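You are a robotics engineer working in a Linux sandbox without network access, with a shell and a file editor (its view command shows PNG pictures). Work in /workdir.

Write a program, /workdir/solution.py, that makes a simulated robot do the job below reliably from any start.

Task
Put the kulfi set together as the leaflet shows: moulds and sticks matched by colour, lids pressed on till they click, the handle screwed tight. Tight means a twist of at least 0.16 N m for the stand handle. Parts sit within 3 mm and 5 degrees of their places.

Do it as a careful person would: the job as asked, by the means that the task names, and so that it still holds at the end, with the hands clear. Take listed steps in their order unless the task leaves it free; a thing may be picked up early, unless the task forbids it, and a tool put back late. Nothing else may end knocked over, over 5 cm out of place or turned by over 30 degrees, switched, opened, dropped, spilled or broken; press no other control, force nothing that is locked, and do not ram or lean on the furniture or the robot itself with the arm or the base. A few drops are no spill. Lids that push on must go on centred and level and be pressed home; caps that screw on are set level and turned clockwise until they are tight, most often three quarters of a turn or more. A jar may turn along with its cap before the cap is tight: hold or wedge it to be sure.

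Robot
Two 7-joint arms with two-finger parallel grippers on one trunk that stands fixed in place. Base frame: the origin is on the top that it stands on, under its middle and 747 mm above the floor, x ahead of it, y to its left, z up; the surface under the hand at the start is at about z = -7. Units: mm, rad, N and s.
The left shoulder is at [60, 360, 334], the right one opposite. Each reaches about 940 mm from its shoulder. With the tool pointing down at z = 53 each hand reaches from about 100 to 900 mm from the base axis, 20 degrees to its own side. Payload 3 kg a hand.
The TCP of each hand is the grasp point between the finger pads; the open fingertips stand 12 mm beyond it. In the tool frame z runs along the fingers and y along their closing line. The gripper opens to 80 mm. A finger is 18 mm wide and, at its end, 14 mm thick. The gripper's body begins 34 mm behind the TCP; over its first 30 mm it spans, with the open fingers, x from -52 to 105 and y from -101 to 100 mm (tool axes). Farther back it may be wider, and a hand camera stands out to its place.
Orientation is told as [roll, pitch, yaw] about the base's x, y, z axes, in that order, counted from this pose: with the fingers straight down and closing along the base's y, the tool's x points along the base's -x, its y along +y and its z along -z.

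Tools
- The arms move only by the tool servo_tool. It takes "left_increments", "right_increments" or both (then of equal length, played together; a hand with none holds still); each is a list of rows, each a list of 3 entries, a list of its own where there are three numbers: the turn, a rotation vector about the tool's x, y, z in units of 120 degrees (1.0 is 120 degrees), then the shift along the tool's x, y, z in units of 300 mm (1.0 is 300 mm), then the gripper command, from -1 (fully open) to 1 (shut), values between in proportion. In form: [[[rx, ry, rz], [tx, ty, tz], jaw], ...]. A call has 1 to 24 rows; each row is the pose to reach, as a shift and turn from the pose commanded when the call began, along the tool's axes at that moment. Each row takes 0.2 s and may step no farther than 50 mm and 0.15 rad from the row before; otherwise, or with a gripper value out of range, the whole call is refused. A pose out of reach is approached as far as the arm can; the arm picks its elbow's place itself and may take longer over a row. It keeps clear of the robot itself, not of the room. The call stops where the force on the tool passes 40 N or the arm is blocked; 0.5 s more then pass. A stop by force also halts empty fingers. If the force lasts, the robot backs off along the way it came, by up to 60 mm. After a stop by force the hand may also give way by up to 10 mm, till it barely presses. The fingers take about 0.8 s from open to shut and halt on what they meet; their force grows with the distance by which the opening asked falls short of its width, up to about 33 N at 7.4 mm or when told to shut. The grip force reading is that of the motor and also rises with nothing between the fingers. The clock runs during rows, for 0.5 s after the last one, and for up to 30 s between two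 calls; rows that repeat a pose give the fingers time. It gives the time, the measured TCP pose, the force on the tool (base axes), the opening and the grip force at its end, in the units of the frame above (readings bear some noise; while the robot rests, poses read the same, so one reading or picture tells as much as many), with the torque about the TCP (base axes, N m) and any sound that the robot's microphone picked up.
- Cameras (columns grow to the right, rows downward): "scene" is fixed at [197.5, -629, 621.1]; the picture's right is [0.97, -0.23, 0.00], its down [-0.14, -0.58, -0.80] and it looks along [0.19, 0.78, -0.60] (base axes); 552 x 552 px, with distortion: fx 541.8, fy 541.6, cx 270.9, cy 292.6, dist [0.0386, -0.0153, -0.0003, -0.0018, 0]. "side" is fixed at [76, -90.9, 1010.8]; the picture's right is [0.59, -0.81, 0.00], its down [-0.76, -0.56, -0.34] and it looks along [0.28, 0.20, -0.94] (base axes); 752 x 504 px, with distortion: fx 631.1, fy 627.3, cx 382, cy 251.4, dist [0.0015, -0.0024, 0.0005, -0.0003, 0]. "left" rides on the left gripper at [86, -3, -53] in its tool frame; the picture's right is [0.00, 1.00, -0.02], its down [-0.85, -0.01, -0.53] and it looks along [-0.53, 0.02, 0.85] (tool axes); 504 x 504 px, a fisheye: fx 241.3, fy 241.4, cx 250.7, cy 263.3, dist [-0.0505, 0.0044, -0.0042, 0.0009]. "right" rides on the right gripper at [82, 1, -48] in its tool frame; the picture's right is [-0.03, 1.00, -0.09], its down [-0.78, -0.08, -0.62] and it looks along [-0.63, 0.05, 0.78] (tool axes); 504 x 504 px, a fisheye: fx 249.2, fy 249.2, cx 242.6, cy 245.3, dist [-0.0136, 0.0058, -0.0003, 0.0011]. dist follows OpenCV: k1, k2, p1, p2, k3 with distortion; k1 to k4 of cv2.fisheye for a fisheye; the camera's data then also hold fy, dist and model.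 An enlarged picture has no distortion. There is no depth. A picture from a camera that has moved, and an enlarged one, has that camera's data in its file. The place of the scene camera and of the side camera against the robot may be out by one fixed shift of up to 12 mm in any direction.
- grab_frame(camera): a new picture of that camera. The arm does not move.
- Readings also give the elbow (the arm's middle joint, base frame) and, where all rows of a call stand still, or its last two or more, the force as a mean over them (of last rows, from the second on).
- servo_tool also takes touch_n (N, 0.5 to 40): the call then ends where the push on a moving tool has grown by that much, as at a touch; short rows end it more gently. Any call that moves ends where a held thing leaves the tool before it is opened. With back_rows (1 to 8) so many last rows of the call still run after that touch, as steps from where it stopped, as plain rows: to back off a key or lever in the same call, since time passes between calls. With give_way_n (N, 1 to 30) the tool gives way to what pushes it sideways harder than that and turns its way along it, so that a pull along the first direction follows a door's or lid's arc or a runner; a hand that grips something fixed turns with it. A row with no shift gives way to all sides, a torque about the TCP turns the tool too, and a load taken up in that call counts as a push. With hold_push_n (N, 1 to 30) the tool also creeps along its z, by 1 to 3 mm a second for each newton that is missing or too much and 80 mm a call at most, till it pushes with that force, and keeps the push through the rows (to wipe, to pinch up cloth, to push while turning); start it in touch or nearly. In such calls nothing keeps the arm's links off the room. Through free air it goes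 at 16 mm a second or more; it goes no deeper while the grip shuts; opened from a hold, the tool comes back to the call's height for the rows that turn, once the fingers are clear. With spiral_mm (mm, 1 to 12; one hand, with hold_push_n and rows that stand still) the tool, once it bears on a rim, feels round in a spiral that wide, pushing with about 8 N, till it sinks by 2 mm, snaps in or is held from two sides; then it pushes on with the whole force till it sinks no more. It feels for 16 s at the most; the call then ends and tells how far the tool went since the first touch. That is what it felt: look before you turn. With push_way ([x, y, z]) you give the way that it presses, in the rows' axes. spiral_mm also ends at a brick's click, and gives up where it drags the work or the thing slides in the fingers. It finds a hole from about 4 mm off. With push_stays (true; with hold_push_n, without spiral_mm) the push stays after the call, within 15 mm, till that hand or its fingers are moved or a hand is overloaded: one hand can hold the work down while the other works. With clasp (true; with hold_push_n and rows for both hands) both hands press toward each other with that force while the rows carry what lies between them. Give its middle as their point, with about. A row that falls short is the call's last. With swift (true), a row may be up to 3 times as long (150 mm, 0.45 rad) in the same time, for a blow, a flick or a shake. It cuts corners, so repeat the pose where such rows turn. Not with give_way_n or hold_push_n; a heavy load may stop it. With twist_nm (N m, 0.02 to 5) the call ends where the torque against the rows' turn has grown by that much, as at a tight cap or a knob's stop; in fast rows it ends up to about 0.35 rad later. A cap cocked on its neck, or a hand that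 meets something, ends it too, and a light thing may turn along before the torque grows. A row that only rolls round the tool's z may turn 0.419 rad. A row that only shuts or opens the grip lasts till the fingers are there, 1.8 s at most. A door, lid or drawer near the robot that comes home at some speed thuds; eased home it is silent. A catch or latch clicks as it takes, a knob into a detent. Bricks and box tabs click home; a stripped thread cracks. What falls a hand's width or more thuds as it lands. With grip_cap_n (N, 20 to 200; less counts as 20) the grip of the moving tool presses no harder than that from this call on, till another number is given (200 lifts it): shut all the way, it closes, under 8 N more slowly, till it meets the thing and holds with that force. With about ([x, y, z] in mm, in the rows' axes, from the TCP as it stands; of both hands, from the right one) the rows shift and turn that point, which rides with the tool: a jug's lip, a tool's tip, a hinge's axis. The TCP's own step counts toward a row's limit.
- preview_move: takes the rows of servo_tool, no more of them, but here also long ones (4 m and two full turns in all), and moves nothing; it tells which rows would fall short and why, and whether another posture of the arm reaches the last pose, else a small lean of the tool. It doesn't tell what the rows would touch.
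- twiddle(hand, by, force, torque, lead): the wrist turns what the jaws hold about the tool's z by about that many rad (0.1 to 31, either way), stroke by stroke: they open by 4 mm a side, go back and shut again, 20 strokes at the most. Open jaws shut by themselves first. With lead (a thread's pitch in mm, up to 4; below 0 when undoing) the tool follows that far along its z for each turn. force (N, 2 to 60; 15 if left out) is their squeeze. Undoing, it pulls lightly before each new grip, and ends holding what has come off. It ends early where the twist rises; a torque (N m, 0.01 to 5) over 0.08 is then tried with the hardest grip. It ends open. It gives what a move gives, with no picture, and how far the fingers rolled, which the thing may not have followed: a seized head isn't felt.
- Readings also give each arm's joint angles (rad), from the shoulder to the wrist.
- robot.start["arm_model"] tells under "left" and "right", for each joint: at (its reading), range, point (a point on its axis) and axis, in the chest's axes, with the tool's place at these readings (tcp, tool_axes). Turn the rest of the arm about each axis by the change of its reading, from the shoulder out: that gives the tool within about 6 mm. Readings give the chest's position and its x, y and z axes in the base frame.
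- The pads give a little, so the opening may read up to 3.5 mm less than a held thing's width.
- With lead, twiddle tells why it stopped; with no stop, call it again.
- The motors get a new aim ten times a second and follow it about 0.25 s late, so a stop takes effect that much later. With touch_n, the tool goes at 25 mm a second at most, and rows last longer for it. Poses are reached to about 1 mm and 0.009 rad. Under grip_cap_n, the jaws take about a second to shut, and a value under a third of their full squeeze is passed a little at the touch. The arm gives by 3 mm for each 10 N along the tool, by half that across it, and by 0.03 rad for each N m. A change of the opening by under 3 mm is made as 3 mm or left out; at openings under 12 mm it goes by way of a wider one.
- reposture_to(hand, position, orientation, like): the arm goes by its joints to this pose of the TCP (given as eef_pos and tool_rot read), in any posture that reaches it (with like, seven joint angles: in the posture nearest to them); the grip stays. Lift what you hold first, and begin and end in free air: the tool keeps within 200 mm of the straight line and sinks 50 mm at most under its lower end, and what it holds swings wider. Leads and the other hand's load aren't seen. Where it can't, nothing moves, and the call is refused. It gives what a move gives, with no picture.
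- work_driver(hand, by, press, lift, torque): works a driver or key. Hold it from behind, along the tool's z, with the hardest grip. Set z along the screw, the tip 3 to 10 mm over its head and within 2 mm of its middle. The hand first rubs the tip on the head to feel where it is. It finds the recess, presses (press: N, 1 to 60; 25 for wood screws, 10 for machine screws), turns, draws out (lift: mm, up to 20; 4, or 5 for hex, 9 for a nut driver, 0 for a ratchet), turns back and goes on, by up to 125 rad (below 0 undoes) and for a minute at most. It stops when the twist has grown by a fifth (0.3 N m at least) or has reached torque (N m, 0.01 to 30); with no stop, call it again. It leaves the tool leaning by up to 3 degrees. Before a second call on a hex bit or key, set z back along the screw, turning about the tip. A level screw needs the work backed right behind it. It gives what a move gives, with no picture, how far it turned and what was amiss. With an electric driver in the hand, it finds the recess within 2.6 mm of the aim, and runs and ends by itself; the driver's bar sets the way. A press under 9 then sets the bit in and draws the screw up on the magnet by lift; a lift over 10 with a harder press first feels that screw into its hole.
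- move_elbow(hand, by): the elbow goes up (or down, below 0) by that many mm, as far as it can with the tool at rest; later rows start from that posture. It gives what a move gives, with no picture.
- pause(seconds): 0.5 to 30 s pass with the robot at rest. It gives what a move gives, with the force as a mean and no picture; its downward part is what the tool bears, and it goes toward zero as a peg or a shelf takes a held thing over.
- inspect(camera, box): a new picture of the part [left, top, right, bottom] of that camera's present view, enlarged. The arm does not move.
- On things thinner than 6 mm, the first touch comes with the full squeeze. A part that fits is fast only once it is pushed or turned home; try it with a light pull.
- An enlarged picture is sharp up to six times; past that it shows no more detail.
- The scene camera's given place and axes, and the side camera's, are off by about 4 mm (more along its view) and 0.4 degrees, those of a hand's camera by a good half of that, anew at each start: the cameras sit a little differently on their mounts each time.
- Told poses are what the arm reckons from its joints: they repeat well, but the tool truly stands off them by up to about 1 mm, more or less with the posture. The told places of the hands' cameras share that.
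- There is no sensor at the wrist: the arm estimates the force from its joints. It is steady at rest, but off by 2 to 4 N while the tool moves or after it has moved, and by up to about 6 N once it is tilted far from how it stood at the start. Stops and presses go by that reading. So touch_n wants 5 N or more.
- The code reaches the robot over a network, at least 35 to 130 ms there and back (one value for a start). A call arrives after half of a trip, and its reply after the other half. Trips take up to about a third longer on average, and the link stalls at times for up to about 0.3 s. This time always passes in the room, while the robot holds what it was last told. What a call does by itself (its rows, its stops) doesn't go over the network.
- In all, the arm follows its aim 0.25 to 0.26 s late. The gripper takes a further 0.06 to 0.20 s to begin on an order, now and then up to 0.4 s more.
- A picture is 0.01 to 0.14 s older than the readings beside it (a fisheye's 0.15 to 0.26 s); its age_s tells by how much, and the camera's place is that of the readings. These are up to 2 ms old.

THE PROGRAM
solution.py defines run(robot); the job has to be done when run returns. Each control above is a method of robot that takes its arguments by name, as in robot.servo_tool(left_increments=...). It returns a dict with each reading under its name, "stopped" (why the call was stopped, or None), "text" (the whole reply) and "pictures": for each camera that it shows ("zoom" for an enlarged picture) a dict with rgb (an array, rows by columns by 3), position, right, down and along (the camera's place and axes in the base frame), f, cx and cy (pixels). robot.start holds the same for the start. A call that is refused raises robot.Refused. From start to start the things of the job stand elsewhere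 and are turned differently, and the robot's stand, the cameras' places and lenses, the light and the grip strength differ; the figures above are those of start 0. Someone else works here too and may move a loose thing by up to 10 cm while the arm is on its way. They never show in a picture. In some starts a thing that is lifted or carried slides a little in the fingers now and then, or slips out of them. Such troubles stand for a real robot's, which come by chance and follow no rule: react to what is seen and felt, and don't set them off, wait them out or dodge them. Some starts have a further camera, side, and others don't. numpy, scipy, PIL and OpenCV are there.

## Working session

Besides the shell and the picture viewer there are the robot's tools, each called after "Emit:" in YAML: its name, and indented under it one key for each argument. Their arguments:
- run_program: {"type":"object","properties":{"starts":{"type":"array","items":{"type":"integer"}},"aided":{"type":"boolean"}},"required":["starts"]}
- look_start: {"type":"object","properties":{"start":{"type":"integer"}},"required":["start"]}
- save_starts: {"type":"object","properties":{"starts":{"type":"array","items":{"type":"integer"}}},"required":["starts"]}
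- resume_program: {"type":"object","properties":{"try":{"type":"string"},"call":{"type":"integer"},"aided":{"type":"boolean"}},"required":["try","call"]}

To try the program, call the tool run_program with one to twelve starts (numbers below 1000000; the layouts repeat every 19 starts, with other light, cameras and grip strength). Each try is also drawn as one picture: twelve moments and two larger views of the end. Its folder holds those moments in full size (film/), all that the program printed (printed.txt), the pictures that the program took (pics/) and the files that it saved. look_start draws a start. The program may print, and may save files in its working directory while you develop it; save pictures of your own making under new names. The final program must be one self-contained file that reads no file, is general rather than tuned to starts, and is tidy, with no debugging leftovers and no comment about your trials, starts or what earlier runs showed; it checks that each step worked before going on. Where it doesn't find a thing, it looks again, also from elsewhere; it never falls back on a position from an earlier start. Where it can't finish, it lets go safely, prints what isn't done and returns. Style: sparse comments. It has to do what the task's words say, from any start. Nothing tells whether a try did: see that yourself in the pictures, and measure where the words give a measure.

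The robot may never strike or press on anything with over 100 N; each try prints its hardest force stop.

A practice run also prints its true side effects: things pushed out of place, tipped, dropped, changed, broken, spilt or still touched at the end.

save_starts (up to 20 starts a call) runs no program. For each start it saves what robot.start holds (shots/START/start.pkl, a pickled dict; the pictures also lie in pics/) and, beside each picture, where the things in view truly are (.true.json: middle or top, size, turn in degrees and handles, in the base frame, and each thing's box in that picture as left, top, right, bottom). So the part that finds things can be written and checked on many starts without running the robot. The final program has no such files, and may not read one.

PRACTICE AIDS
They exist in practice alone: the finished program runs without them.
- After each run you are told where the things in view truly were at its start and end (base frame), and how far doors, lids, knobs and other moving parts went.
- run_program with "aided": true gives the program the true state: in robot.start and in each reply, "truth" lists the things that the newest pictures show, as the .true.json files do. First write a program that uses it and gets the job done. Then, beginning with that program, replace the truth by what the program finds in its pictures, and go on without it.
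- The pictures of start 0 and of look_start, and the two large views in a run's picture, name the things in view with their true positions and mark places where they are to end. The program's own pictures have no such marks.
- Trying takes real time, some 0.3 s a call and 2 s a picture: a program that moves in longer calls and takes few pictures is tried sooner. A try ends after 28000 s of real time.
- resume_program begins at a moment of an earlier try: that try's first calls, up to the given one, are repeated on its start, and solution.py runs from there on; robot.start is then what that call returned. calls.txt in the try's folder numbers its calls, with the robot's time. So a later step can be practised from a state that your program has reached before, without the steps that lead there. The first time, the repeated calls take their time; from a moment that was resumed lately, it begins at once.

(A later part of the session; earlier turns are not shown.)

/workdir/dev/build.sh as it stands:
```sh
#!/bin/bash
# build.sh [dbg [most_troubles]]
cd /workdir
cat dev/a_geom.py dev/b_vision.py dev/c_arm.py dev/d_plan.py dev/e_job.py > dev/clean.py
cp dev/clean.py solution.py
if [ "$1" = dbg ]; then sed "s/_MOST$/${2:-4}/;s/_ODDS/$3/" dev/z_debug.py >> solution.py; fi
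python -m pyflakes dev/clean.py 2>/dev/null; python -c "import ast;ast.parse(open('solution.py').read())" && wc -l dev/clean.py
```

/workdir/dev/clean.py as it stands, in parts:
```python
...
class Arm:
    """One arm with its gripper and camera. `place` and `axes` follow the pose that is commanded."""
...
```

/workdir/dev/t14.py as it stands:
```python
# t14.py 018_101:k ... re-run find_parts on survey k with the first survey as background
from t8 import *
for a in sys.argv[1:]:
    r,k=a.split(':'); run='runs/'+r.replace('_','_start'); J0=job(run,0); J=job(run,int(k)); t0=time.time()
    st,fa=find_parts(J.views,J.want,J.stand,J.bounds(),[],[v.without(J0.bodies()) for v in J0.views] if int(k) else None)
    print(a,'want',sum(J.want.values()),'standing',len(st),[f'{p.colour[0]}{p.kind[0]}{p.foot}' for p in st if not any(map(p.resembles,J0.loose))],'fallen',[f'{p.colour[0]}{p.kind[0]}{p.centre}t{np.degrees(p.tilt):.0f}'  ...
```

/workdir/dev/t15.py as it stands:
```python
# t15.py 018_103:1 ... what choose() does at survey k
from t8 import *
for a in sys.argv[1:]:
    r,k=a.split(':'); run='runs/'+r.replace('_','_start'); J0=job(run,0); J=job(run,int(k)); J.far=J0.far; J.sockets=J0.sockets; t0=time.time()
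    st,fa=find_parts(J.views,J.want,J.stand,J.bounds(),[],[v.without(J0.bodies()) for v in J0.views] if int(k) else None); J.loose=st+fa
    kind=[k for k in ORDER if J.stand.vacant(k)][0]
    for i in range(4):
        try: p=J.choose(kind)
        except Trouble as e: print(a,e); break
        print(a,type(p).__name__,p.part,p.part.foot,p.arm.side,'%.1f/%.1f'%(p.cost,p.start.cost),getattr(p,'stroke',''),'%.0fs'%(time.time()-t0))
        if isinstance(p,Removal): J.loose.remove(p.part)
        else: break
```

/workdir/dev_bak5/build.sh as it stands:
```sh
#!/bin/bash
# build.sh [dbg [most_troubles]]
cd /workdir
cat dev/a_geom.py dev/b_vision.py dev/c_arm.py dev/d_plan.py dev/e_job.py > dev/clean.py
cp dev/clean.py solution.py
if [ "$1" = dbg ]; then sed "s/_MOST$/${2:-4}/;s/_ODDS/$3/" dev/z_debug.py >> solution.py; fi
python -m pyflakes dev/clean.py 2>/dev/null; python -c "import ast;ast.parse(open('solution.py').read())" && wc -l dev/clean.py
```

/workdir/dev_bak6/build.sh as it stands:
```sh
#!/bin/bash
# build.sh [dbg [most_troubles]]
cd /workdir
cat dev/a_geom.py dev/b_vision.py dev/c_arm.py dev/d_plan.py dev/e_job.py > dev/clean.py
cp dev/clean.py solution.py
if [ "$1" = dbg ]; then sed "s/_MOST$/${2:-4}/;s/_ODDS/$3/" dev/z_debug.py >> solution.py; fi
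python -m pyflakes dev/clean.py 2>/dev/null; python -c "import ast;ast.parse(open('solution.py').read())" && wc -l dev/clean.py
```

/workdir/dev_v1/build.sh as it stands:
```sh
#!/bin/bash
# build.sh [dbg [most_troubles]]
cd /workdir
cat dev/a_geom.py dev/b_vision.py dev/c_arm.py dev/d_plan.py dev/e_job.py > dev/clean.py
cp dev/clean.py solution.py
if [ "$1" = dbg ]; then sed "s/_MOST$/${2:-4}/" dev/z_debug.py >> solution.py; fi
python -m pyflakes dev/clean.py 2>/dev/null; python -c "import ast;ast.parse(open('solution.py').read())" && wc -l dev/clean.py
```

```bash
cd /workdir
dev/build.sh dbg 12
```

```text
1802 dev/clean.py
```

Emit:
run_program:
  starts: [111,112,113,114,115,116,117,118,119,120,121,122]
  aided: true

```text
start 111: the program ran to its end; ended at 1534 s after 903 calls; force stops 0; side effects: none; picture: runs/019_start111/film.png
truly, at the start (base frame, mm): kulfi stand middle [349.0, 120.0, 39.0], turned -83.0 degrees; yellow kulfi mould middle [314.0, -173.0, 42.0], turned -150.0 degrees; yellow kulfi stick middle [507.0, 499.0, 59.0], turned -93.0 degrees; green kulfi mould middle [260.0, -151.0, 42.0], turned 21.0 degrees; green kulfi stick middle [503.0, 412.0, 59.0], turned -93.0 degrees; pink kulfi mould middle [267.0, -234.0, 42.0], turned -57.0 degrees; pink kulfi stick middle [510.0, 543.0, 59.0], turned -93.0 degrees; yellow kulfi mould middle [332.0, -72.0, 42.0], turned 90.0 degrees; yellow kulfi stick middle [502.0, 368.0, 59.0], turned -93.0 degrees; green kulfi mould middle [283.0, -35.0, 42.0], turned -104.0 degrees; green kulfi stick middle [499.0, 325.0, 59.0], turned -93.0 degrees; pink kulfi mould middle [332.0, -270.0, 42.0], turned 84.0 degrees; pink kulfi stick middle [505.0, 455.0, 59.0], turned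 -93.0 degrees; stand handle middle [408.0, -186.0, 47.0], turned 149.0 degrees; mould lid middle [397.0, 424.0, 9.0], turned 100.0 degrees; mould lid middle [336.0, 535.0, 9.0], turned -84.0 degrees
truly, at the end (base frame, mm): kulfi stand middle [350.0, 119.0, 39.0], turned -84.0 degrees; yellow kulfi mould middle [357.0, 56.0, 46.0], turned 91.0 degrees; yellow kulfi stick middle [343.0, 181.0, 79.0], turned -60.0 degrees; green kulfi mould middle [292.0, 145.0, 46.0], turned -99.0 degrees; green kulfi stick middle [293.0, 145.0, 79.0], turned 85.0 degrees; pink kulfi mould middle [401.0, 157.0, 46.0], turned -121.0 degrees; pink kulfi stick middle [402.0, 157.0, 79.0], turned -138.0 degrees; yellow kulfi mould middle [343.0, 182.0, 46.0], turned 98.0 degrees; yellow kulfi stick middle [358.0, 56.0, 79.0], turned -96.0 degrees; green kulfi mould middle [408.0, 94.0, 46.0], turned -112.0 degrees; green kulfi stick middle [408.0, 94.0, 79.0], turned -129.0 degrees; pink kulfi mould middle [299.0, 82.0, 46.0], turned -119.0 degrees; pink kulfi stick middle [299.0, 82.0, 79.0], turned 82.0 degrees; stand handle middle [350.0, 119.0, 118.0], turned 116.0 degrees; mould lid middle [408.0, 94.0, 89.0], turned 41.0 degrees; mould lid middle [401.0, 157.0, 89.0], turned -105.0 degrees
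The kulfi set is assembled.
calls 903 time 1533.5

start 112: the program ran to its end; ended at 1554 s after 959 calls; force stops 1, the hardest at 40 N; side effects: none; picture: runs/019_start112/film.png
truly, at the start (base frame, mm): kulfi stand middle [304.0, -117.0, 34.0], turned 75.0 degrees; yellow kulfi mould middle [291.0, -273.0, 37.0], turned 159.0 degrees; yellow kulfi stick middle [462.0, 229.0, 53.0], turned -90.0 degrees; green kulfi mould middle [364.0, -300.0, 37.0], turned -153.0 degrees; green kulfi stick middle [463.0, 144.0, 53.0], turned -90.0 degrees; pink kulfi mould middle [257.0, -437.0, 37.0], turned 64.0 degrees; pink kulfi stick middle [461.0, 271.0, 53.0], turned -90.0 degrees; yellow kulfi mould middle [263.0, -349.0, 37.0], turned 47.0 degrees; yellow kulfi stick middle [462.0, 103.0, 53.0], turned -90.0 degrees; green kulfi mould middle [352.0, -448.0, 37.0], turned 122.0 degrees; green kulfi stick middle [462.0, 60.0, 53.0], turned -90.0 degrees; pink kulfi mould middle [349.0, -394.0, 37.0], turned 42.0 degrees; pink kulfi stick middle [463.0, 187.0, 53.0], turned -90.0 degrees; stand handle middle [425.0, -399.0, 42.0], turned 139.0 degrees; mould lid middle [409.0, 157.0, 5.0], turned -69.0 degrees; mould lid middle [280.0, 234.0, 5.0], turned 114.0 degrees
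truly, at the end (base frame, mm): kulfi stand middle [304.0, -118.0, 34.0], turned 72.0 degrees; yellow kulfi mould middle [286.0, -176.0, 41.0], turned 8.0 degrees; yellow kulfi stick middle [286.0, -177.0, 72.0], turned -115.0 degrees; green kulfi mould middle [345.0, -163.0, 41.0], turned -168.0 degrees; green kulfi stick middle [264.0, -74.0, 72.0], turned 124.0 degrees; pink kulfi mould middle [244.0, -130.0, 41.0], turned -162.0 degrees; pink kulfi stick middle [365.0, -107.0, 72.0], turned -97.0 degrees; yellow kulfi mould middle [323.0, -61.0, 41.0], turned 45.0 degrees; yellow kulfi stick middle [324.0, -61.0, 72.0], turned -30.0 degrees; green kulfi mould middle [263.0, -73.0, 41.0], turned -12.0 degrees; green kulfi stick middle [345.0, -163.0, 72.0], turned -105.0 degrees; pink kulfi mould middle [365.0, -106.0, 41.0], turned 101.0 degrees; pink kulfi stick middle [244.0, -131.0, 72.0], turned -175.0 degrees; stand handle middle [304.0, -118.0, 110.0], turned 62.0 degrees; mould lid middle [345.0, -163.0, 82.0], turned 81.0 degrees; mould lid middle [244.0, -130.0, 82.0], turned -28.0 degrees
The kulfi set is assembled.
calls 959 time 1553.6

start 113: the program ran to its end; ended at 1685 s after 999 calls; force stops 0; side effects: none; picture: runs/019_start113/film.png
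truly, at the start (base frame, mm): kulfi stand middle [340.0, 130.0, 44.0], turned -99.0 degrees; yellow kulfi mould middle [269.0, 384.0, 47.0], turned -133.0 degrees; yellow kulfi stick middle [487.0, -82.0, 64.0], turned -89.0 degrees; green kulfi mould middle [302.0, 476.0, 47.0], turned -79.0 degrees; green kulfi stick middle [490.0, -173.0, 64.0], turned -89.0 degrees; pink kulfi mould middle [294.0, 319.0, 47.0], turned 90.0 degrees; pink kulfi stick middle [486.0, -34.0, 64.0], turned -89.0 degrees; yellow kulfi mould middle [370.0, 467.0, 47.0], turned -12.0 degrees; yellow kulfi stick middle [491.0, -220.0, 64.0], turned -89.0 degrees; green kulfi mould middle [360.0, 324.0, 47.0], turned 142.0 degrees; green kulfi stick middle [491.0, -268.0, 64.0], turned -89.0 degrees; pink kulfi mould middle [377.0, 382.0, 47.0], turned 105.0 degrees; pink kulfi stick middle [488.0, -128.0, 64.0], turned -89.0 degrees; stand handle middle [467.0, 346.0, 52.0], turned -154.0 degrees; mould lid middle [401.0, -164.0, 12.0], turned -129.0 degrees; mould lid middle [274.0, -73.0, 12.0], turned 164.0 degrees
truly, at the end (base frame, mm): kulfi stand middle [340.0, 131.0, 44.0], turned -100.0 degrees; yellow kulfi mould middle [351.0, 197.0, 51.0], turned -86.0 degrees; yellow kulfi stick middle [327.0, 64.0, 86.0], turned -22.0 degrees; green kulfi mould middle [391.0, 88.0, 51.0], turned -140.0 degrees; green kulfi stick middle [391.0, 87.0, 86.0], turned 4.0 degrees; pink kulfi mould middle [276.0, 108.0, 51.0], turned 8.0 degrees; pink kulfi stick middle [276.0, 108.0, 86.0], turned -58.0 degrees; yellow kulfi mould middle [327.0, 65.0, 51.0], turned -95.0 degrees; yellow kulfi stick middle [351.0, 198.0, 86.0], turned -65.0 degrees; green kulfi mould middle [288.0,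 174.0, 51.0], turned -95.0 degrees; green kulfi stick middle [287.0, 175.0, 86.0], turned -105.0 degrees; pink kulfi mould middle [402.0, 154.0, 51.0], turned 128.0 degrees; pink kulfi stick middle [402.0, 154.0, 86.0], turned 20.0 degrees; stand handle middle [340.0, 131.0, 127.0], turned -79.0 degrees; mould lid middle [351.0, 197.0, 96.0], turned -104.0 degrees; mould lid middle [327.0, 65.0, 96.0], turned 163.0 degrees
The kulfi set is assembled.
calls 999 time 1685.0

start 114: the program ran to its end; ended at 1506 s after 919 calls; force stops 0; side effects: none; picture: runs/019_start114/film.png
truly, at the start (base frame, mm): kulfi stand middle [300.0, 173.0, 35.0], turned -106.0 degrees; yellow kulfi mould middle [272.0, 309.0, 38.0], turned -29.0 degrees; yellow kulfi stick middle [455.0, -49.0, 53.0], turned -94.0 degrees; green kulfi mould middle [385.0, 516.0, 38.0], turned 75.0 degrees; green kulfi stick middle [451.0, -135.0, 53.0], turned -94.0 degrees; pink kulfi mould middle [252.0, 530.0, 38.0], turned -145.0 degrees; pink kulfi stick middle [459.0, -8.0, 53.0], turned -94.0 degrees; yellow kulfi mould middle [263.0, 432.0, 38.0], turned -12.0 degrees; yellow kulfi stick middle [448.0, -175.0, 53.0], turned -94.0 degrees; green kulfi mould middle [361.0, 348.0, 38.0], turned -81.0 degrees; green kulfi stick middle [445.0, -219.0, 53.0], turned -94.0 degrees; pink kulfi mould middle [412.0, 418.0, 38.0], turned 82.0 degrees; pink kulfi stick middle [454.0, -91.0, 53.0], turned -94.0 degrees; stand handle middle [465.0, 389.0, 43.0], turned 29.0 degrees; mould lid middle [347.0, -88.0, 5.0], turned -54.0 degrees; mould lid middle [260.0, -33.0, 5.0], turned -8.0 degrees
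truly, at the end (base frame, mm): kulfi stand middle [299.0, 173.0, 35.0], turned -107.0 degrees; yellow kulfi mould middle [282.0, 114.0, 41.0], turned -132.0 degrees; yellow kulfi stick middle [316.0, 233.0, 73.0], turned -78.0 degrees; green kulfi mould middle [342.0, 129.0, 41.0], turned -37.0 degrees; green kulfi stick middle [343.0, 128.0, 73.0], turned -50.0 degrees; pink kulfi mould middle [239.0, 159.0, 41.0], turned 81.0 degrees; pink kulfi stick middle [359.0, 188.0, 73.0], turned -91.0 degrees; yellow kulfi mould middle [316.0, 233.0, 41.0], turned -20.0 degrees; yellow kulfi stick middle [283.0, 115.0, 73.0], turned 107.0 degrees; green kulfi mould middle [257.0, 219.0, 41.0], turned -140.0 degrees; green kulfi stick middle [257.0, 219.0, 73.0], turned -30.0 degrees; pink kulfi mould middle [359.0, 188.0, 41.0], turned 44.0 degrees; pink kulfi stick middle [239.0, 160.0, 73.0], turned 31.0 degrees; stand handle middle [299.0, 173.0, 111.0], turned -151.0 degrees; mould lid middle [239.0, 159.0, 82.0], turned 73.0 degrees; mould lid middle [316.0, 233.0, 82.0], turned -24.0 degrees
The kulfi set is assembled.
calls 919 time 1506.4

start 115: the program ran to its end; ended at 1828 s after 1100 calls; force stops 0; side effects: none; picture: runs/019_start115/film.png
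truly, at the start (base frame, mm): kulfi stand middle [282.0, 199.0, 41.0], turned 96.0 degrees; yellow kulfi mould middle [253.0, 457.0, 45.0], turned -45.0 degrees; yellow kulfi stick middle [462.0, -21.0, 62.0], turned -89.0 degrees; green kulfi mould middle [342.0, 555.0, 45.0], turned 39.0 degrees; green kulfi stick middle [461.0, -114.0, 62.0], turned -89.0 degrees; pink kulfi mould middle [375.0, 441.0, 45.0], turned 137.0 degrees; pink kulfi stick middle [459.0, 24.0, 62.0], turned -89.0 degrees; yellow kulfi mould middle [341.0, 364.0, 45.0], turned -132.0 degrees; yellow kulfi stick middle [464.0, -159.0, 62.0], turned -89.0 degrees; green kulfi mould middle [283.0, 379.0, 45.0], turned 62.0 degrees; green kulfi stick middle [466.0, -208.0, 62.0], turned -89.0 degrees; pink kulfi mould middle [284.0, 546.0, 45.0], turned 127.0 degrees; pink kulfi stick middle [462.0, -69.0, 62.0], turned -89.0 degrees; stand handle middle [465.0, 431.0, 50.0], turned -21.0 degrees; mould lid middle [383.0, -102.0, 9.0], turned -92.0 degrees; mould lid middle [268.0, -6.0, 9.0], turned 84.0 degrees
truly, at the end (base frame, mm): kulfi stand middle [282.0, 199.0, 41.0], turned 96.0 degrees; yellow kulfi mould middle [276.0, 266.0, 49.0], turned -54.0 degrees; yellow kulfi stick middle [288.0, 131.0, 83.0], turned -87.0 degrees; green kulfi mould middle [344.0, 172.0, 49.0], turned -63.0 degrees; green kulfi stick middle [344.0, 171.0, 83.0], turned -30.0 degrees; pink kulfi mould middle [336.0, 238.0, 49.0], turned 116.0 degrees; pink kulfi stick middle [226.0, 158.0, 83.0], turned -167.0 degrees; yellow kulfi mould middle [288.0, 131.0, 49.0], turned 92.0 degrees; yellow kulfi stick middle [276.0, 266.0, 83.0], turned -8.0 degrees; green kulfi mould middle [221.0, 227.0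, 49.0], turned 54.0 degrees; green kulfi stick middle [222.0, 226.0, 83.0], turned -67.0 degrees; pink kulfi mould middle [227.0, 158.0, 49.0], turned 14.0 degrees; pink kulfi stick middle [336.0, 239.0, 83.0], turned -68.0 degrees; stand handle middle [282.0, 199.0, 125.0], turned 161.0 degrees; mould lid middle [336.0, 238.0, 94.0], turned -105.0 degrees; mould lid middle [344.0, 172.0, 94.0], turned 84.0 degrees
The kulfi set is assembled.
calls 1100 time 1828.3

start 116: the program ran to its end; ended at 1415 s after 865 calls; force stops 0; side effects: none; picture: runs/019_start116/film.png
truly, at the start (base frame, mm): kulfi stand middle [389.0, 212.0, 46.0], turned -69.0 degrees; yellow kulfi mould middle [407.0, 463.0, 48.0], turned -60.0 degrees; yellow kulfi stick middle [446.0, -23.0, 66.0], turned -89.0 degrees; green kulfi mould middle [310.0, 484.0, 48.0], turned -74.0 degrees; green kulfi stick middle [448.0, -118.0, 66.0], turned -89.0 degrees; pink kulfi mould middle [277.0, 568.0, 48.0], turned -70.0 degrees; pink kulfi stick middle [445.0, 24.0, 66.0], turned -89.0 degrees; yellow kulfi mould middle [315.0, 391.0, 48.0], turned -79.0 degrees; yellow kulfi stick middle [449.0, -165.0, 66.0], turned -89.0 degrees; green kulfi mould middle [378.0, 579.0, 48.0], turned -92.0 degrees; green kulfi stick middle [450.0, -212.0, 66.0], turned -89.0 degrees; pink kulfi mould middle [380.0, 375.0, 48.0], turned -131.0 degrees; pink kulfi stick middle [447.0, -71.0, 66.0], turned -89.0 degrees; stand handle middle [485.0, 441.0, 54.0], turned -81.0 degrees; mould lid middle [326.0, -91.0, 13.0], turned -115.0 degrees; mould lid middle [235.0, -7.0, 13.0], turned 151.0 degrees
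truly, at the end (base frame, mm): kulfi stand middle [389.0, 212.0, 46.0], turned -69.0 degrees; yellow kulfi mould middle [413.0, 148.0, 53.0], turned -106.0 degrees; yellow kulfi stick middle [412.0, 148.0, 88.0], turned -75.0 degrees; green kulfi mould middle [322.0, 224.0, 53.0], turned 135.0 degrees; green kulfi stick middle [457.0, 201.0, 88.0], turned -83.0 degrees; pink kulfi mould middle [432.0, 265.0, 53.0], turned -116.0 degrees; pink kulfi stick middle [433.0, 265.0, 88.0], turned -42.0 degrees; yellow kulfi mould middle [365.0, 276.0, 53.0], turned -29.0 degrees; yellow kulfi stick middle [366.0, 276.0, 88.0], turned -51.0 degrees; green kulfi mould middle [457.0, 201.0, 53.0], turned -99.0 degrees; green kulfi stick middle [322.0, 224.0, 88.0], turned -98.0 degrees; pink kulfi mould middle [346.0, 159.0, 53.0], turned -139.0 degrees; pink kulfi stick middle [347.0, 159.0, 88.0], turned -142.0 degrees; stand handle middle [389.0, 212.0, 130.0], turned 57.0 degrees; mould lid middle [457.0, 201.0, 99.0], turned -137.0 degrees; mould lid middle [346.0, 159.0, 99.0], turned 121.0 degrees
The kulfi set is assembled.
calls 865 time 1414.5

start 117: the program ran to its end; ended at 2056 s after 1190 calls; force stops 0; side effects: none; picture: runs/019_start117/film.png
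truly, at the start (base frame, mm): kulfi stand middle [322.0, 139.0, 33.0], turned -73.0 degrees; yellow kulfi mould middle [290.0, 348.0, 36.0], turned -11.0 degrees; yellow kulfi stick middle [444.0, -68.0, 51.0], turned -90.0 degrees; green kulfi mould middle [366.0, 334.0, 36.0], turned 129.0 degrees; green kulfi stick middle [442.0, -151.0, 51.0], turned -90.0 degrees; pink kulfi mould middle [401.0, 451.0, 36.0], turned -125.0 degrees; pink kulfi stick middle [443.0, -28.0, 51.0], turned -90.0 degrees; yellow kulfi mould middle [344.0, 528.0, 36.0], turned -57.0 degrees; yellow kulfi stick middle [443.0, -191.0, 51.0], turned -90.0 degrees; green kulfi mould middle [331.0, 396.0, 36.0], turned 33.0 degrees; green kulfi stick middle [444.0, -234.0, 51.0], turned -90.0 degrees; pink kulfi mould middle [408.0, 524.0, 36.0], turned 121.0 degrees; pink kulfi stick middle [443.0, -108.0, 51.0], turned -90.0 degrees; stand handle middle [477.0, 383.0, 41.0], turned 0.0 degrees; mould lid middle [346.0, -111.0, 4.0], turned -14.0 degrees; mould lid middle [274.0, -25.0, 4.0], turned -118.0 degrees
truly, at the end (base frame, mm): kulfi stand middle [322.0, 138.0, 33.0], turned -75.0 degrees; yellow kulfi mould middle [306.0, 196.0, 40.0], turned 18.0 degrees; yellow kulfi stick middle [338.0, 79.0, 70.0], turned -75.0 degrees; green kulfi mould middle [264.0, 154.0, 40.0], turned 51.0 degrees; green kulfi stick middle [381.0, 122.0, 70.0], turned -73.0 degrees; pink kulfi mould middle [279.0, 95.0, 40.0], turned 154.0 degrees; pink kulfi stick middle [365.0, 180.0, 70.0], turned -30.0 degrees; yellow kulfi mould middle [338.0, 80.0, 40.0], turned -126.0 degrees; yellow kulfi stick middle [306.0, 196.0, 70.0], turned 40.0 degrees; green kulfi mould middle [381.0, 122.0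, 40.0], turned -172.0 degrees; green kulfi stick middle [264.0, 154.0, 70.0], turned 0.0 degrees; pink kulfi mould middle [365.0, 181.0, 40.0], turned 91.0 degrees; pink kulfi stick middle [279.0, 94.0, 70.0], turned -144.0 degrees; stand handle middle [322.0, 138.0, 108.0], turned 50.0 degrees; mould lid middle [381.0, 122.0, 80.0], turned 22.0 degrees; mould lid middle [279.0, 95.0, 80.0], turned 122.0 degrees
The kulfi set is assembled.
calls 1190 time 2056.4

start 118: the program ran to its end; ended at 1680 s after 1016 calls; force stops 0; side effects: none; picture: runs/019_start118/film.png
truly, at the start (base frame, mm): kulfi stand middle [344.0, 177.0, 33.0], turned -79.0 degrees; yellow kulfi mould middle [350.0, 485.0, 36.0], turned -142.0 degrees; yellow kulfi stick middle [427.0, -8.0, 53.0], turned -85.0 degrees; green kulfi mould middle [299.0, 455.0, 36.0], turned 88.0 degrees; green kulfi stick middle [435.0, -94.0, 53.0], turned -85.0 degrees; pink kulfi mould middle [403.0, 546.0, 36.0], turned -86.0 degrees; pink kulfi stick middle [423.0, 34.0, 53.0], turned -85.0 degrees; yellow kulfi mould middle [352.0, 385.0, 36.0], turned -94.0 degrees; yellow kulfi stick middle [440.0, -137.0, 53.0], turned -85.0 degrees; green kulfi mould middle [296.0, 380.0, 36.0], turned 94.0 degrees; green kulfi stick middle [444.0, -180.0, 53.0], turned -85.0 degrees; pink kulfi mould middle [303.0, 543.0, 36.0], turned 140.0 degrees; pink kulfi stick middle [431.0, -52.0, 53.0], turned -85.0 degrees; stand handle middle [461.0, 432.0, 41.0], turned 49.0 degrees; mould lid middle [334.0, -58.0, 4.0], turned -169.0 degrees; mould lid middle [246.0, -3.0, 4.0], turned 179.0 degrees
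truly, at the end (base frame, mm): kulfi stand middle [344.0, 180.0, 33.0], turned -82.0 degrees; yellow kulfi mould middle [353.0, 118.0, 40.0], turned 172.0 degrees; yellow kulfi stick middle [337.0, 242.0, 72.0], turned -76.0 degrees; green kulfi mould middle [287.0, 203.0, 40.0], turned -90.0 degrees; green kulfi stick middle [403.0, 155.0, 72.0], turned -92.0 degrees; pink kulfi mould middle [295.0, 141.0, 40.0], turned 170.0 degrees; pink kulfi stick middle [296.0, 141.0, 72.0], turned 34.0 degrees; yellow kulfi mould middle [337.0, 241.0, 40.0], turned -81.0 degrees; yellow kulfi stick middle [354.0, 118.0, 72.0], turned -85.0 degrees; green kulfi mould middle [402.0, 155.0, 40.0], turned -10.0 degrees; green kulfi stick middle [287.0, 204.0, 72.0], turned 18.0 degrees; pink kulfi mould middle [394.0, 218.0, 40.0], turned 94.0 degrees; pink kulfi stick middle [395.0, 217.0, 72.0], turned -35.0 degrees; stand handle middle [344.0, 180.0, 111.0], turned 98.0 degrees; mould lid middle [394.0, 218.0, 82.0], turned 160.0 degrees; mould lid middle [337.0, 241.0, 82.0], turned -175.0 degrees
The kulfi set is assembled.
calls 1016 time 1680.3

start 119: the program ran to its end; ended at 1353 s after 871 calls; force stops 0; side effects: none; picture: runs/019_start119/film.png
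truly, at the start (base frame, mm): kulfi stand middle [344.0, 123.0, 41.0], turned -79.0 degrees; yellow kulfi mould middle [200.0, 494.0, 44.0], turned -131.0 degrees; yellow kulfi stick middle [437.0, -87.0, 59.0], turned -91.0 degrees; green kulfi mould middle [333.0, 401.0, 44.0], turned 39.0 degrees; green kulfi stick middle [439.0, -171.0, 59.0], turned -91.0 degrees; pink kulfi mould middle [236.0, 395.0, 44.0], turned -34.0 degrees; pink kulfi stick middle [438.0, -46.0, 59.0], turned -91.0 degrees; yellow kulfi mould middle [316.0, 308.0, 44.0], turned 80.0 degrees; yellow kulfi stick middle [436.0, -212.0, 59.0], turned -91.0 degrees; green kulfi mould middle [289.0, 471.0, 44.0], turned -45.0 degrees; green kulfi stick middle [436.0, -255.0, 59.0], turned -91.0 degrees; pink kulfi mould middle [226.0, 288.0, 44.0], turned 78.0 degrees; pink kulfi stick middle [438.0, -128.0, 59.0], turned -91.0 degrees; stand handle middle [394.0, 371.0, 49.0], turned -118.0 degrees; mould lid middle [361.0, -163.0, 12.0], turned 86.0 degrees; mould lid middle [263.0, -40.0, 12.0], turned -12.0 degrees
truly, at the end (base frame, mm): kulfi stand middle [344.0, 123.0, 41.0], turned -79.0 degrees; yellow kulfi mould middle [356.0, 64.0, 48.0], turned 146.0 degrees; yellow kulfi stick middle [332.0, 183.0, 79.0], turned -68.0 degrees; green kulfi mould middle [401.0, 104.0, 48.0], turned -27.0 degrees; green kulfi stick middle [402.0, 104.0, 79.0], turned -39.0 degrees; pink kulfi mould middle [390.0, 164.0, 48.0], turned -75.0 degrees; pink kulfi stick middle [390.0, 164.0, 79.0], turned -62.0 degrees; yellow kulfi mould middle [331.0, 183.0, 48.0], turned 156.0 degrees; yellow kulfi stick middle [356.0, 64.0, 79.0], turned -149.0 degrees; green kulfi mould middle [286.0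, 143.0, 48.0], turned 165.0 degrees; green kulfi stick middle [286.0, 144.0, 79.0], turned -13.0 degrees; pink kulfi mould middle [297.0, 83.0, 48.0], turned 34.0 degrees; pink kulfi stick middle [297.0, 82.0, 79.0], turned -75.0 degrees; stand handle middle [344.0, 123.0, 116.0], turned 107.0 degrees; mould lid middle [297.0, 83.0, 88.0], turned -20.0 degrees; mould lid middle [401.0, 104.0, 88.0], turned 11.0 degrees
The kulfi set is assembled.
calls 871 time 1353.3

start 120: the program ran to its end; ended at 2011 s after 1135 calls; force stops 0; side effects: none; picture: runs/019_start120/film.png
truly, at the start (base frame, mm): kulfi stand middle [358.0, -22.0, 37.0], turned -97.0 degrees; yellow kulfi mould middle [274.0, -391.0, 40.0], turned 89.0 degrees; yellow kulfi stick middle [464.0, 355.0, 58.0], turned -86.0 degrees; green kulfi mould middle [342.0, -410.0, 40.0], turned 87.0 degrees; green kulfi stick middle [470.0, 262.0, 58.0], turned -86.0 degrees; pink kulfi mould middle [297.0, -217.0, 40.0], turned 127.0 degrees; pink kulfi stick middle [460.0, 402.0, 58.0], turned -86.0 degrees; yellow kulfi mould middle [362.0, -193.0, 40.0], turned -107.0 degrees; yellow kulfi stick middle [473.0, 215.0, 58.0], turned -86.0 degrees; green kulfi mould middle [258.0, -327.0, 40.0], turned -10.0 degrees; green kulfi stick middle [477.0, 168.0, 58.0], turned -86.0 degrees; pink kulfi mould middle [330.0, -278.0, 40.0], turned -117.0 degrees; pink kulfi stick middle [467.0, 308.0, 58.0], turned -86.0 degrees; stand handle middle [455.0, -342.0, 45.0], turned -118.0 degrees; mould lid middle [377.0, 276.0, 4.0], turned -3.0 degrees; mould lid middle [249.0, 353.0, 4.0], turned -169.0 degrees
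truly, at the end (base frame, mm): kulfi stand middle [358.0, -22.0, 37.0], turned -97.0 degrees; yellow kulfi mould middle [349.0, -90.0, 44.0], turned 108.0 degrees; yellow kulfi stick middle [367.0, 44.0, 79.0], turned -138.0 degrees; green kulfi mould middle [412.0, -64.0, 44.0], turned 102.0 degrees; green kulfi stick middle [303.0, 18.0, 79.0], turned 99.0 degrees; pink kulfi mould middle [295.0, -50.0, 44.0], turned 172.0 degrees; pink kulfi stick middle [295.0, -50.0, 79.0], turned 100.0 degrees; yellow kulfi mould middle [367.0, 45.0, 44.0], turned 82.0 degrees; yellow kulfi stick middle [348.0, -89.0, 79.0], turned -110.0 degrees; green kulfi mould middle [303.0, 19.0, 44.0], turned 102.0 degrees; green kulfi stick middle [412.0, -63.0, 79.0], turned -114.0 degrees; pink kulfi mould middle [421.0, 5.0, 44.0], turned 152.0 degrees; pink kulfi stick middle [422.0, 4.0, 79.0], turned -51.0 degrees; stand handle middle [358.0, -22.0, 121.0], turned 126.0 degrees; mould lid middle [421.0, 5.0, 90.0], turned -3.0 degrees; mould lid middle [295.0, -50.0, 90.0], turned -5.0 degrees
The kulfi set is assembled.
calls 1135 time 2011.0

start 121: the program ran to its end; ended at 1452 s after 848 calls; force stops 0; side effects: none; picture: runs/019_start121/film.png
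truly, at the start (base frame, mm): kulfi stand middle [386.0, 187.0, 43.0], turned -101.0 degrees; yellow kulfi mould middle [391.0, 540.0, 46.0], turned 178.0 degrees; yellow kulfi stick middle [455.0, -30.0, 63.0], turned -92.0 degrees; green kulfi mould middle [373.0, 349.0, 46.0], turned 119.0 degrees; green kulfi stick middle [449.0, -121.0, 63.0], turned -92.0 degrees; pink kulfi mould middle [418.0, 451.0, 46.0], turned -107.0 degrees; pink kulfi stick middle [456.0, 15.0, 63.0], turned -92.0 degrees; yellow kulfi mould middle [293.0, 344.0, 46.0], turned -110.0 degrees; yellow kulfi stick middle [449.0, -166.0, 63.0], turned -92.0 degrees; green kulfi mould middle [309.0, 412.0, 46.0], turned -69.0 degrees; green kulfi stick middle [447.0, -213.0, 63.0], turned -92.0 degrees; pink kulfi mould middle [318.0, 551.0, 46.0], turned -90.0 degrees; pink kulfi stick middle [453.0, -74.0, 63.0], turned -92.0 degrees; stand handle middle [460.0, 393.0, 51.0], turned -85.0 degrees; mould lid middle [390.0, -86.0, 11.0], turned -65.0 degrees; mould lid middle [252.0, 4.0, 11.0], turned -39.0 degrees
truly, at the end (base frame, mm): kulfi stand middle [386.0, 187.0, 43.0], turned -101.0 degrees; yellow kulfi mould middle [373.0, 121.0, 50.0], turned 88.0 degrees; yellow kulfi stick middle [373.0, 121.0, 84.0], turned -112.0 degrees; green kulfi mould middle [436.0, 142.0, 50.0], turned 114.0 degrees; green kulfi stick middle [435.0, 143.0, 84.0], turned -158.0 degrees; pink kulfi mould middle [449.0, 208.0, 50.0], turned -62.0 degrees; pink kulfi stick middle [448.0, 209.0, 84.0], turned -82.0 degrees; yellow kulfi mould middle [399.0, 253.0, 50.0], turned -36.0 degrees; yellow kulfi stick middle [399.0, 254.0, 84.0], turned -11.0 degrees; green kulfi mould middle [335.0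, 231.0, 50.0], turned -166.0 degrees; green kulfi stick middle [335.0, 231.0, 84.0], turned -28.0 degrees; pink kulfi mould middle [323.0, 167.0, 50.0], turned 97.0 degrees; pink kulfi stick middle [323.0, 167.0, 84.0], turned 32.0 degrees; stand handle middle [386.0, 187.0, 125.0], turned -153.0 degrees; mould lid middle [335.0, 231.0, 94.0], turned 33.0 degrees; mould lid middle [449.0, 208.0, 94.0], turned -48.0 degrees
The kulfi set is assembled.
calls 848 time 1452.1

start 122: the program ran to its end; ended at 1595 s after 971 calls; force stops 0; side effects: none; picture: runs/019_start122/film.png
truly, at the start (base frame, mm): kulfi stand middle [338.0, 164.0, 43.0], turned -103.0 degrees; yellow kulfi mould middle [372.0, 440.0, 46.0], turned -113.0 degrees; yellow kulfi stick middle [458.0, -45.0, 63.0], turned -89.0 degrees; green kulfi mould middle [304.0, 569.0, 46.0], turned 165.0 degrees; green kulfi stick middle [456.0, -135.0, 63.0], turned -89.0 degrees; pink kulfi mould middle [430.0, 520.0, 46.0], turned -21.0 degrees; pink kulfi stick middle [456.0, 0.0, 63.0], turned -89.0 degrees; yellow kulfi mould middle [305.0, 467.0, 46.0], turned 15.0 degrees; yellow kulfi stick middle [459.0, -181.0, 63.0], turned -89.0 degrees; green kulfi mould middle [360.0, 351.0, 46.0], turned 44.0 degrees; green kulfi stick middle [460.0, -227.0, 63.0], turned -89.0 degrees; pink kulfi mould middle [264.0, 362.0, 46.0], turned 76.0 degrees; pink kulfi stick middle [457.0, -88.0, 63.0], turned -89.0 degrees; stand handle middle [456.0, 379.0, 51.0], turned 148.0 degrees; mould lid middle [360.0, -95.0, 11.0], turned 160.0 degrees; mould lid middle [250.0, -32.0, 11.0], turned -68.0 degrees
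truly, at the end (base frame, mm): kulfi stand middle [337.0, 165.0, 43.0], turned -104.0 degrees; yellow kulfi mould middle [321.0, 101.0, 50.0], turned 169.0 degrees; yellow kulfi stick middle [321.0, 101.0, 84.0], turned -75.0 degrees; green kulfi mould middle [386.0, 120.0, 50.0], turned -29.0 degrees; green kulfi stick middle [385.0, 119.0, 84.0], turned -52.0 degrees; pink kulfi mould middle [400.0, 183.0, 50.0], turned -76.0 degrees; pink kulfi stick middle [400.0, 183.0, 84.0], turned -60.0 degrees; yellow kulfi mould middle [353.0, 229.0, 50.0], turned -9.0 degrees; yellow kulfi stick middle [353.0, 230.0, 84.0], turned -90.0 degrees; green kulfi mould middle [289.0, 211.0, 50.0], turned -17.0 degrees; green kulfi stick middle [289.0, 211.0, 84.0], turned 0.0 degrees; pink kulfi mould middle [274.0, 147.0, 50.0], turned -14.0 degrees; pink kulfi stick middle [274.0, 147.0, 84.0], turned 36.0 degrees; stand handle middle [337.0, 165.0, 125.0], turned 104.0 degrees; mould lid middle [289.0, 211.0, 94.0], turned -137.0 degrees; mould lid middle [353.0, 229.0, 94.0], turned -93.0 degrees
The kulfi set is assembled.
calls 971 time 1594.9
```

```bash
cd /workdir && cp -r dev dev_bak7 && for r in runs/019_*; do echo "== $r"; grep -E "TROUBLE|!!|SHOVE|REMOVE|az0|az-|Error" $r/log.txt | grep -v "snap\|fingers rolled" | sed -E 's/\[\[.*//' | cut -c1-170; done; ls runs/019_start111; python dev/st.py runs/019_* 2>&1 | tail -40
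```

```text
== runs/019_start111
== runs/019_start112
[229 422s]   !! servo_tool stopped in row 14 (right hand): the force on the tool passed its limit at 40 N (the readings are from after the stop) []
[545 927s] TROUBLE the hand met something beside the white lid
[595 1006s]   !! reposture_to  
== runs/019_start113
[547 954s]   !! servo_tool stopped in row 6 (right hand): the held thing left the tool ['heard: thud']
[547 954s] TROUBLE the white lid slipped out of the fingers
[716 1228s]   !! servo_tool stopped in row 6 (right hand): the held thing left the tool []
[716 1228s] TROUBLE the pink stick slipped out of the fingers
== runs/019_start114
[327 598s]   !! servo_tool  ['right hand out of reach, approached as far as the arm can: row 9 (row 9: the arm would meet the other arm; short by 5.0 mm and 0.07 rad)', [
[328 600s] TROUBLE the right arm did not get there (out of reach)
== runs/019_start115
[823 1406s]   !! servo_tool stopped in row 6 (right hand): the held thing left the tool []
[823 1406s] TROUBLE the pink stick slipped out of the fingers
[931 1568s]   !! servo_tool stopped in row 5 (right hand): the held thing left the tool []
[931 1568s] TROUBLE the green stick slipped out of the fingers
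== runs/019_start116
[309 544s] TROUBLE the pink mould is not where it was
== runs/019_start117
[281 550s] TROUBLE the green mould is not where it was
[332 638s]   !! reposture_to  
[346 660s] PLAN green mould [385.8 369.2   8.6] az0.09 left lean-55 w41.6 cost12.0/1.9 cpu9
[505 923s]   !! servo_tool stopped in row 10 (right hand): the held thing left the tool []
[505 923s] TROUBLE the white lid slipped out of the fingers
[631 1127s] TROUBLE the fingers missed the white lid
[674 1210s]   !! reposture_to  
[696 1245s] PLAN white lid [177.1  54.4   8. ] az-0.99 left lean-191 w47.1 cost1.0/1.0 cpu1
[712 1279s] TROUBLE the white lid is not where it was
[769 1382s] PLAN white lid [177.1  54.5   8.6] az-1.00 right lean-180 w47.1 cost5.2/5.2 cpu1
[905 1621s]   !! servo_tool  ['left hand out of reach, approached as far as the arm can: row 9 (row 9: the arm would meet the other arm; short by 3.0 mm and 0.0 rad)', [0
== runs/019_start118
[420 768s] TROUBLE the white lid is not where it was
[652 1110s] TROUBLE the pink mould is not where it was
[706 1194s] TROUBLE the pink mould is not where it was
== runs/019_start119
[350 594s] TROUBLE the pink mould is not where it was
== runs/019_start120
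[177 372s] TROUBLE the yellow mould is not where it was
[235 466s] PLAN yellow mould [ 440.2 -227.8    9.5] az0.10 right lean-84 w33.6 cost8.0/0.6 cpu33
[272 586s] PLAN yellow mould [ 421.6 -392.6   11.6] az0.09 right lean-55 w47.0 cost2.5/1.1 cpu2
[279 595s] TROUBLE the yellow mould is not where it was
[337 687s] PLAN yellow mould [ 381.9 -371.     9.6] az0.09 right lean-85 w33.6 cost14.8/1.9 cpu30
[372 798s] PLAN yellow mould [ 408.6 -360.1   11.4] az0.09 right lean-61 w47.0 cost2.6/0.8 cpu2
== runs/019_start121
[169 349s]   !! reposture_to  
[385 702s]   !! reposture_to  
== runs/019_start122
[279 522s] TROUBLE the green mould is not where it was
[284 533s]   !! reposture_to  
[344 620s] PLAN green mould [364.  536.6  16.3] az0.09 left lean-55 w45.9 cost5.2/0.6 cpu1
[360 649s]   !! servo_tool stopped in row 6 (left hand): the held thing left the tool []
[360 649s] TROUBLE the green mould slipped out of the fingers
[419 737s] PLAN green mould [375.7 534.   15.9] az0.09 left lean-55 w45.9 cost10.5/5.9 cpu7
calls.txt
film
film.png
log.txt
pics
printed.txt
rec.pkl
solution.py
retry 114 573 lid
slide 115 [1075 1786s]   fit locate_held green stick q0.26 d[ 1.1 -2.2 -1.1] tilt2.1/2.3 err[-3.3  8.4 20.8] tt12
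slide 115 [1077 1786s]   fit locate_held green stick q0.83 d[ 0.6 -1.8  1.7] tilt1.6/9.0 err[-1.2  2.9 -4.7] tt12
slide 115 [1083 1795s]   fit locate_held green stick q0.82 d[ 1.2 -1.9  1.2] tilt1.8/1.8 err[-1.3  1.  -2.5] tt3
slide 118 [637 1094s]   fit locate_held white lid q0.77 d[-1.3 -0.2  7.9] tilt0.2/47.2
slide 118 [649 1110s]   fit locate_held white lid q0.16 d[-3.   1.3  2.1] tilt0.3/0.3
slide 118 [703 1194s]   fit locate_held white lid q0.29 d[-2.9  1.3  2.1] tilt0.2/0.3
slide 120 [367 787s]   fit locate_held yellow mould q0.71 d[1.6 0.2 2. ] tilt2.9/84.9 err[ 0.6 -0.1  0.5] tt85
slide 122 [734 1238s]   fit locate_held white lid q0.76 d[ 0.3 -0.  -2.8] tilt0.0/0.3
('locate', 'handle') 40 med 0.72 [(0.55, '120:166'), (0.57, '113:163'), (0.58, '118:163')] err [0.6 1.1 1.8]
('locate', 'lid') 322 med 0.94 [(0.01, '118:420'), (0.47, '117:712'), (0.57, '117:708')] err [0.8 1.2 7.6]
('locate', 'mould') 307 med 0.96 [(0.0, '116:309'), (0.0, '120:279'), (0.01, '122:279')] err [1.  1.7 2.4]
('locate', 'stick') 222 med 0.92 [(0.71, '113:789'), (0.74, '113:786'), (0.77, '112:921')] err [0.8 1.5 2.6]
('locate_held', 'handle') 48 med 0.66 [(0.59, '112:151'), (0.59, '112:153'), (0.59, '112:158')] err [0.9 1.6 2. ]
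('locate_held', 'lid') 196 med 0.87 [(0.16, '118:649'), (0.17, '118:750'), (0.2, '118:697')] err [0.7 1.2 1.6]
('locate_held', 'mould') 162 med 0.91 [(0.55, '116:403'), (0.68, '113:332'), (0.69, '120:361')] err [ 1.2  2.1 24.1]
('locate_held', 'stick') 154 med 0.91 [(0.26, '115:1075'), (0.41, '122:843'), (0.54, '115:1034')] err [ 0.9  1.6 22.7]
('locate_stand', 'stand') 544 med 0.92 [(0.73, '112:673'), (0.73, '118:645'), (0.74, '115:548')] err [0.7 1.5 2.6]
home handle 12 [ 0.4 -0.5  0.1] [0.9 0.3 0.3] [1.3 1.  0.4]
home mould 72 [ 0.1 -0.8  0. ] [ 0.7 -0.3  0.2] [1.8 0.5 0.9]
home lid 72 [ 0.1 -0.6  0. ] [ 0.8 -0.2  0.1] [1.6 0.2 0.3]
home stick 72 [ 0.2 -1.   0.1] [ 1.1 -0.6  0.2] [ 2.5 -0.2  0.4]
seat ('handle', '6') 12 [10.5 10.7 12.2 12.7 12.8]
seat ('mould', '6') 72 [5.1 6.1 6.8 7.4 8.5]
seat ('lid', '6') 73 [ 7.3  7.6  7.8  8.3 14.7]
seat ('lid', '24') 72 [14.9 16.8 17.5 17.9 18.2]
seat ('stick', '6') 72 [4.6 5.7 6.  6.4 6.7]
seat ('stick', '14') 72 [7.3 8.6 8.9 9.4 9.7]
```

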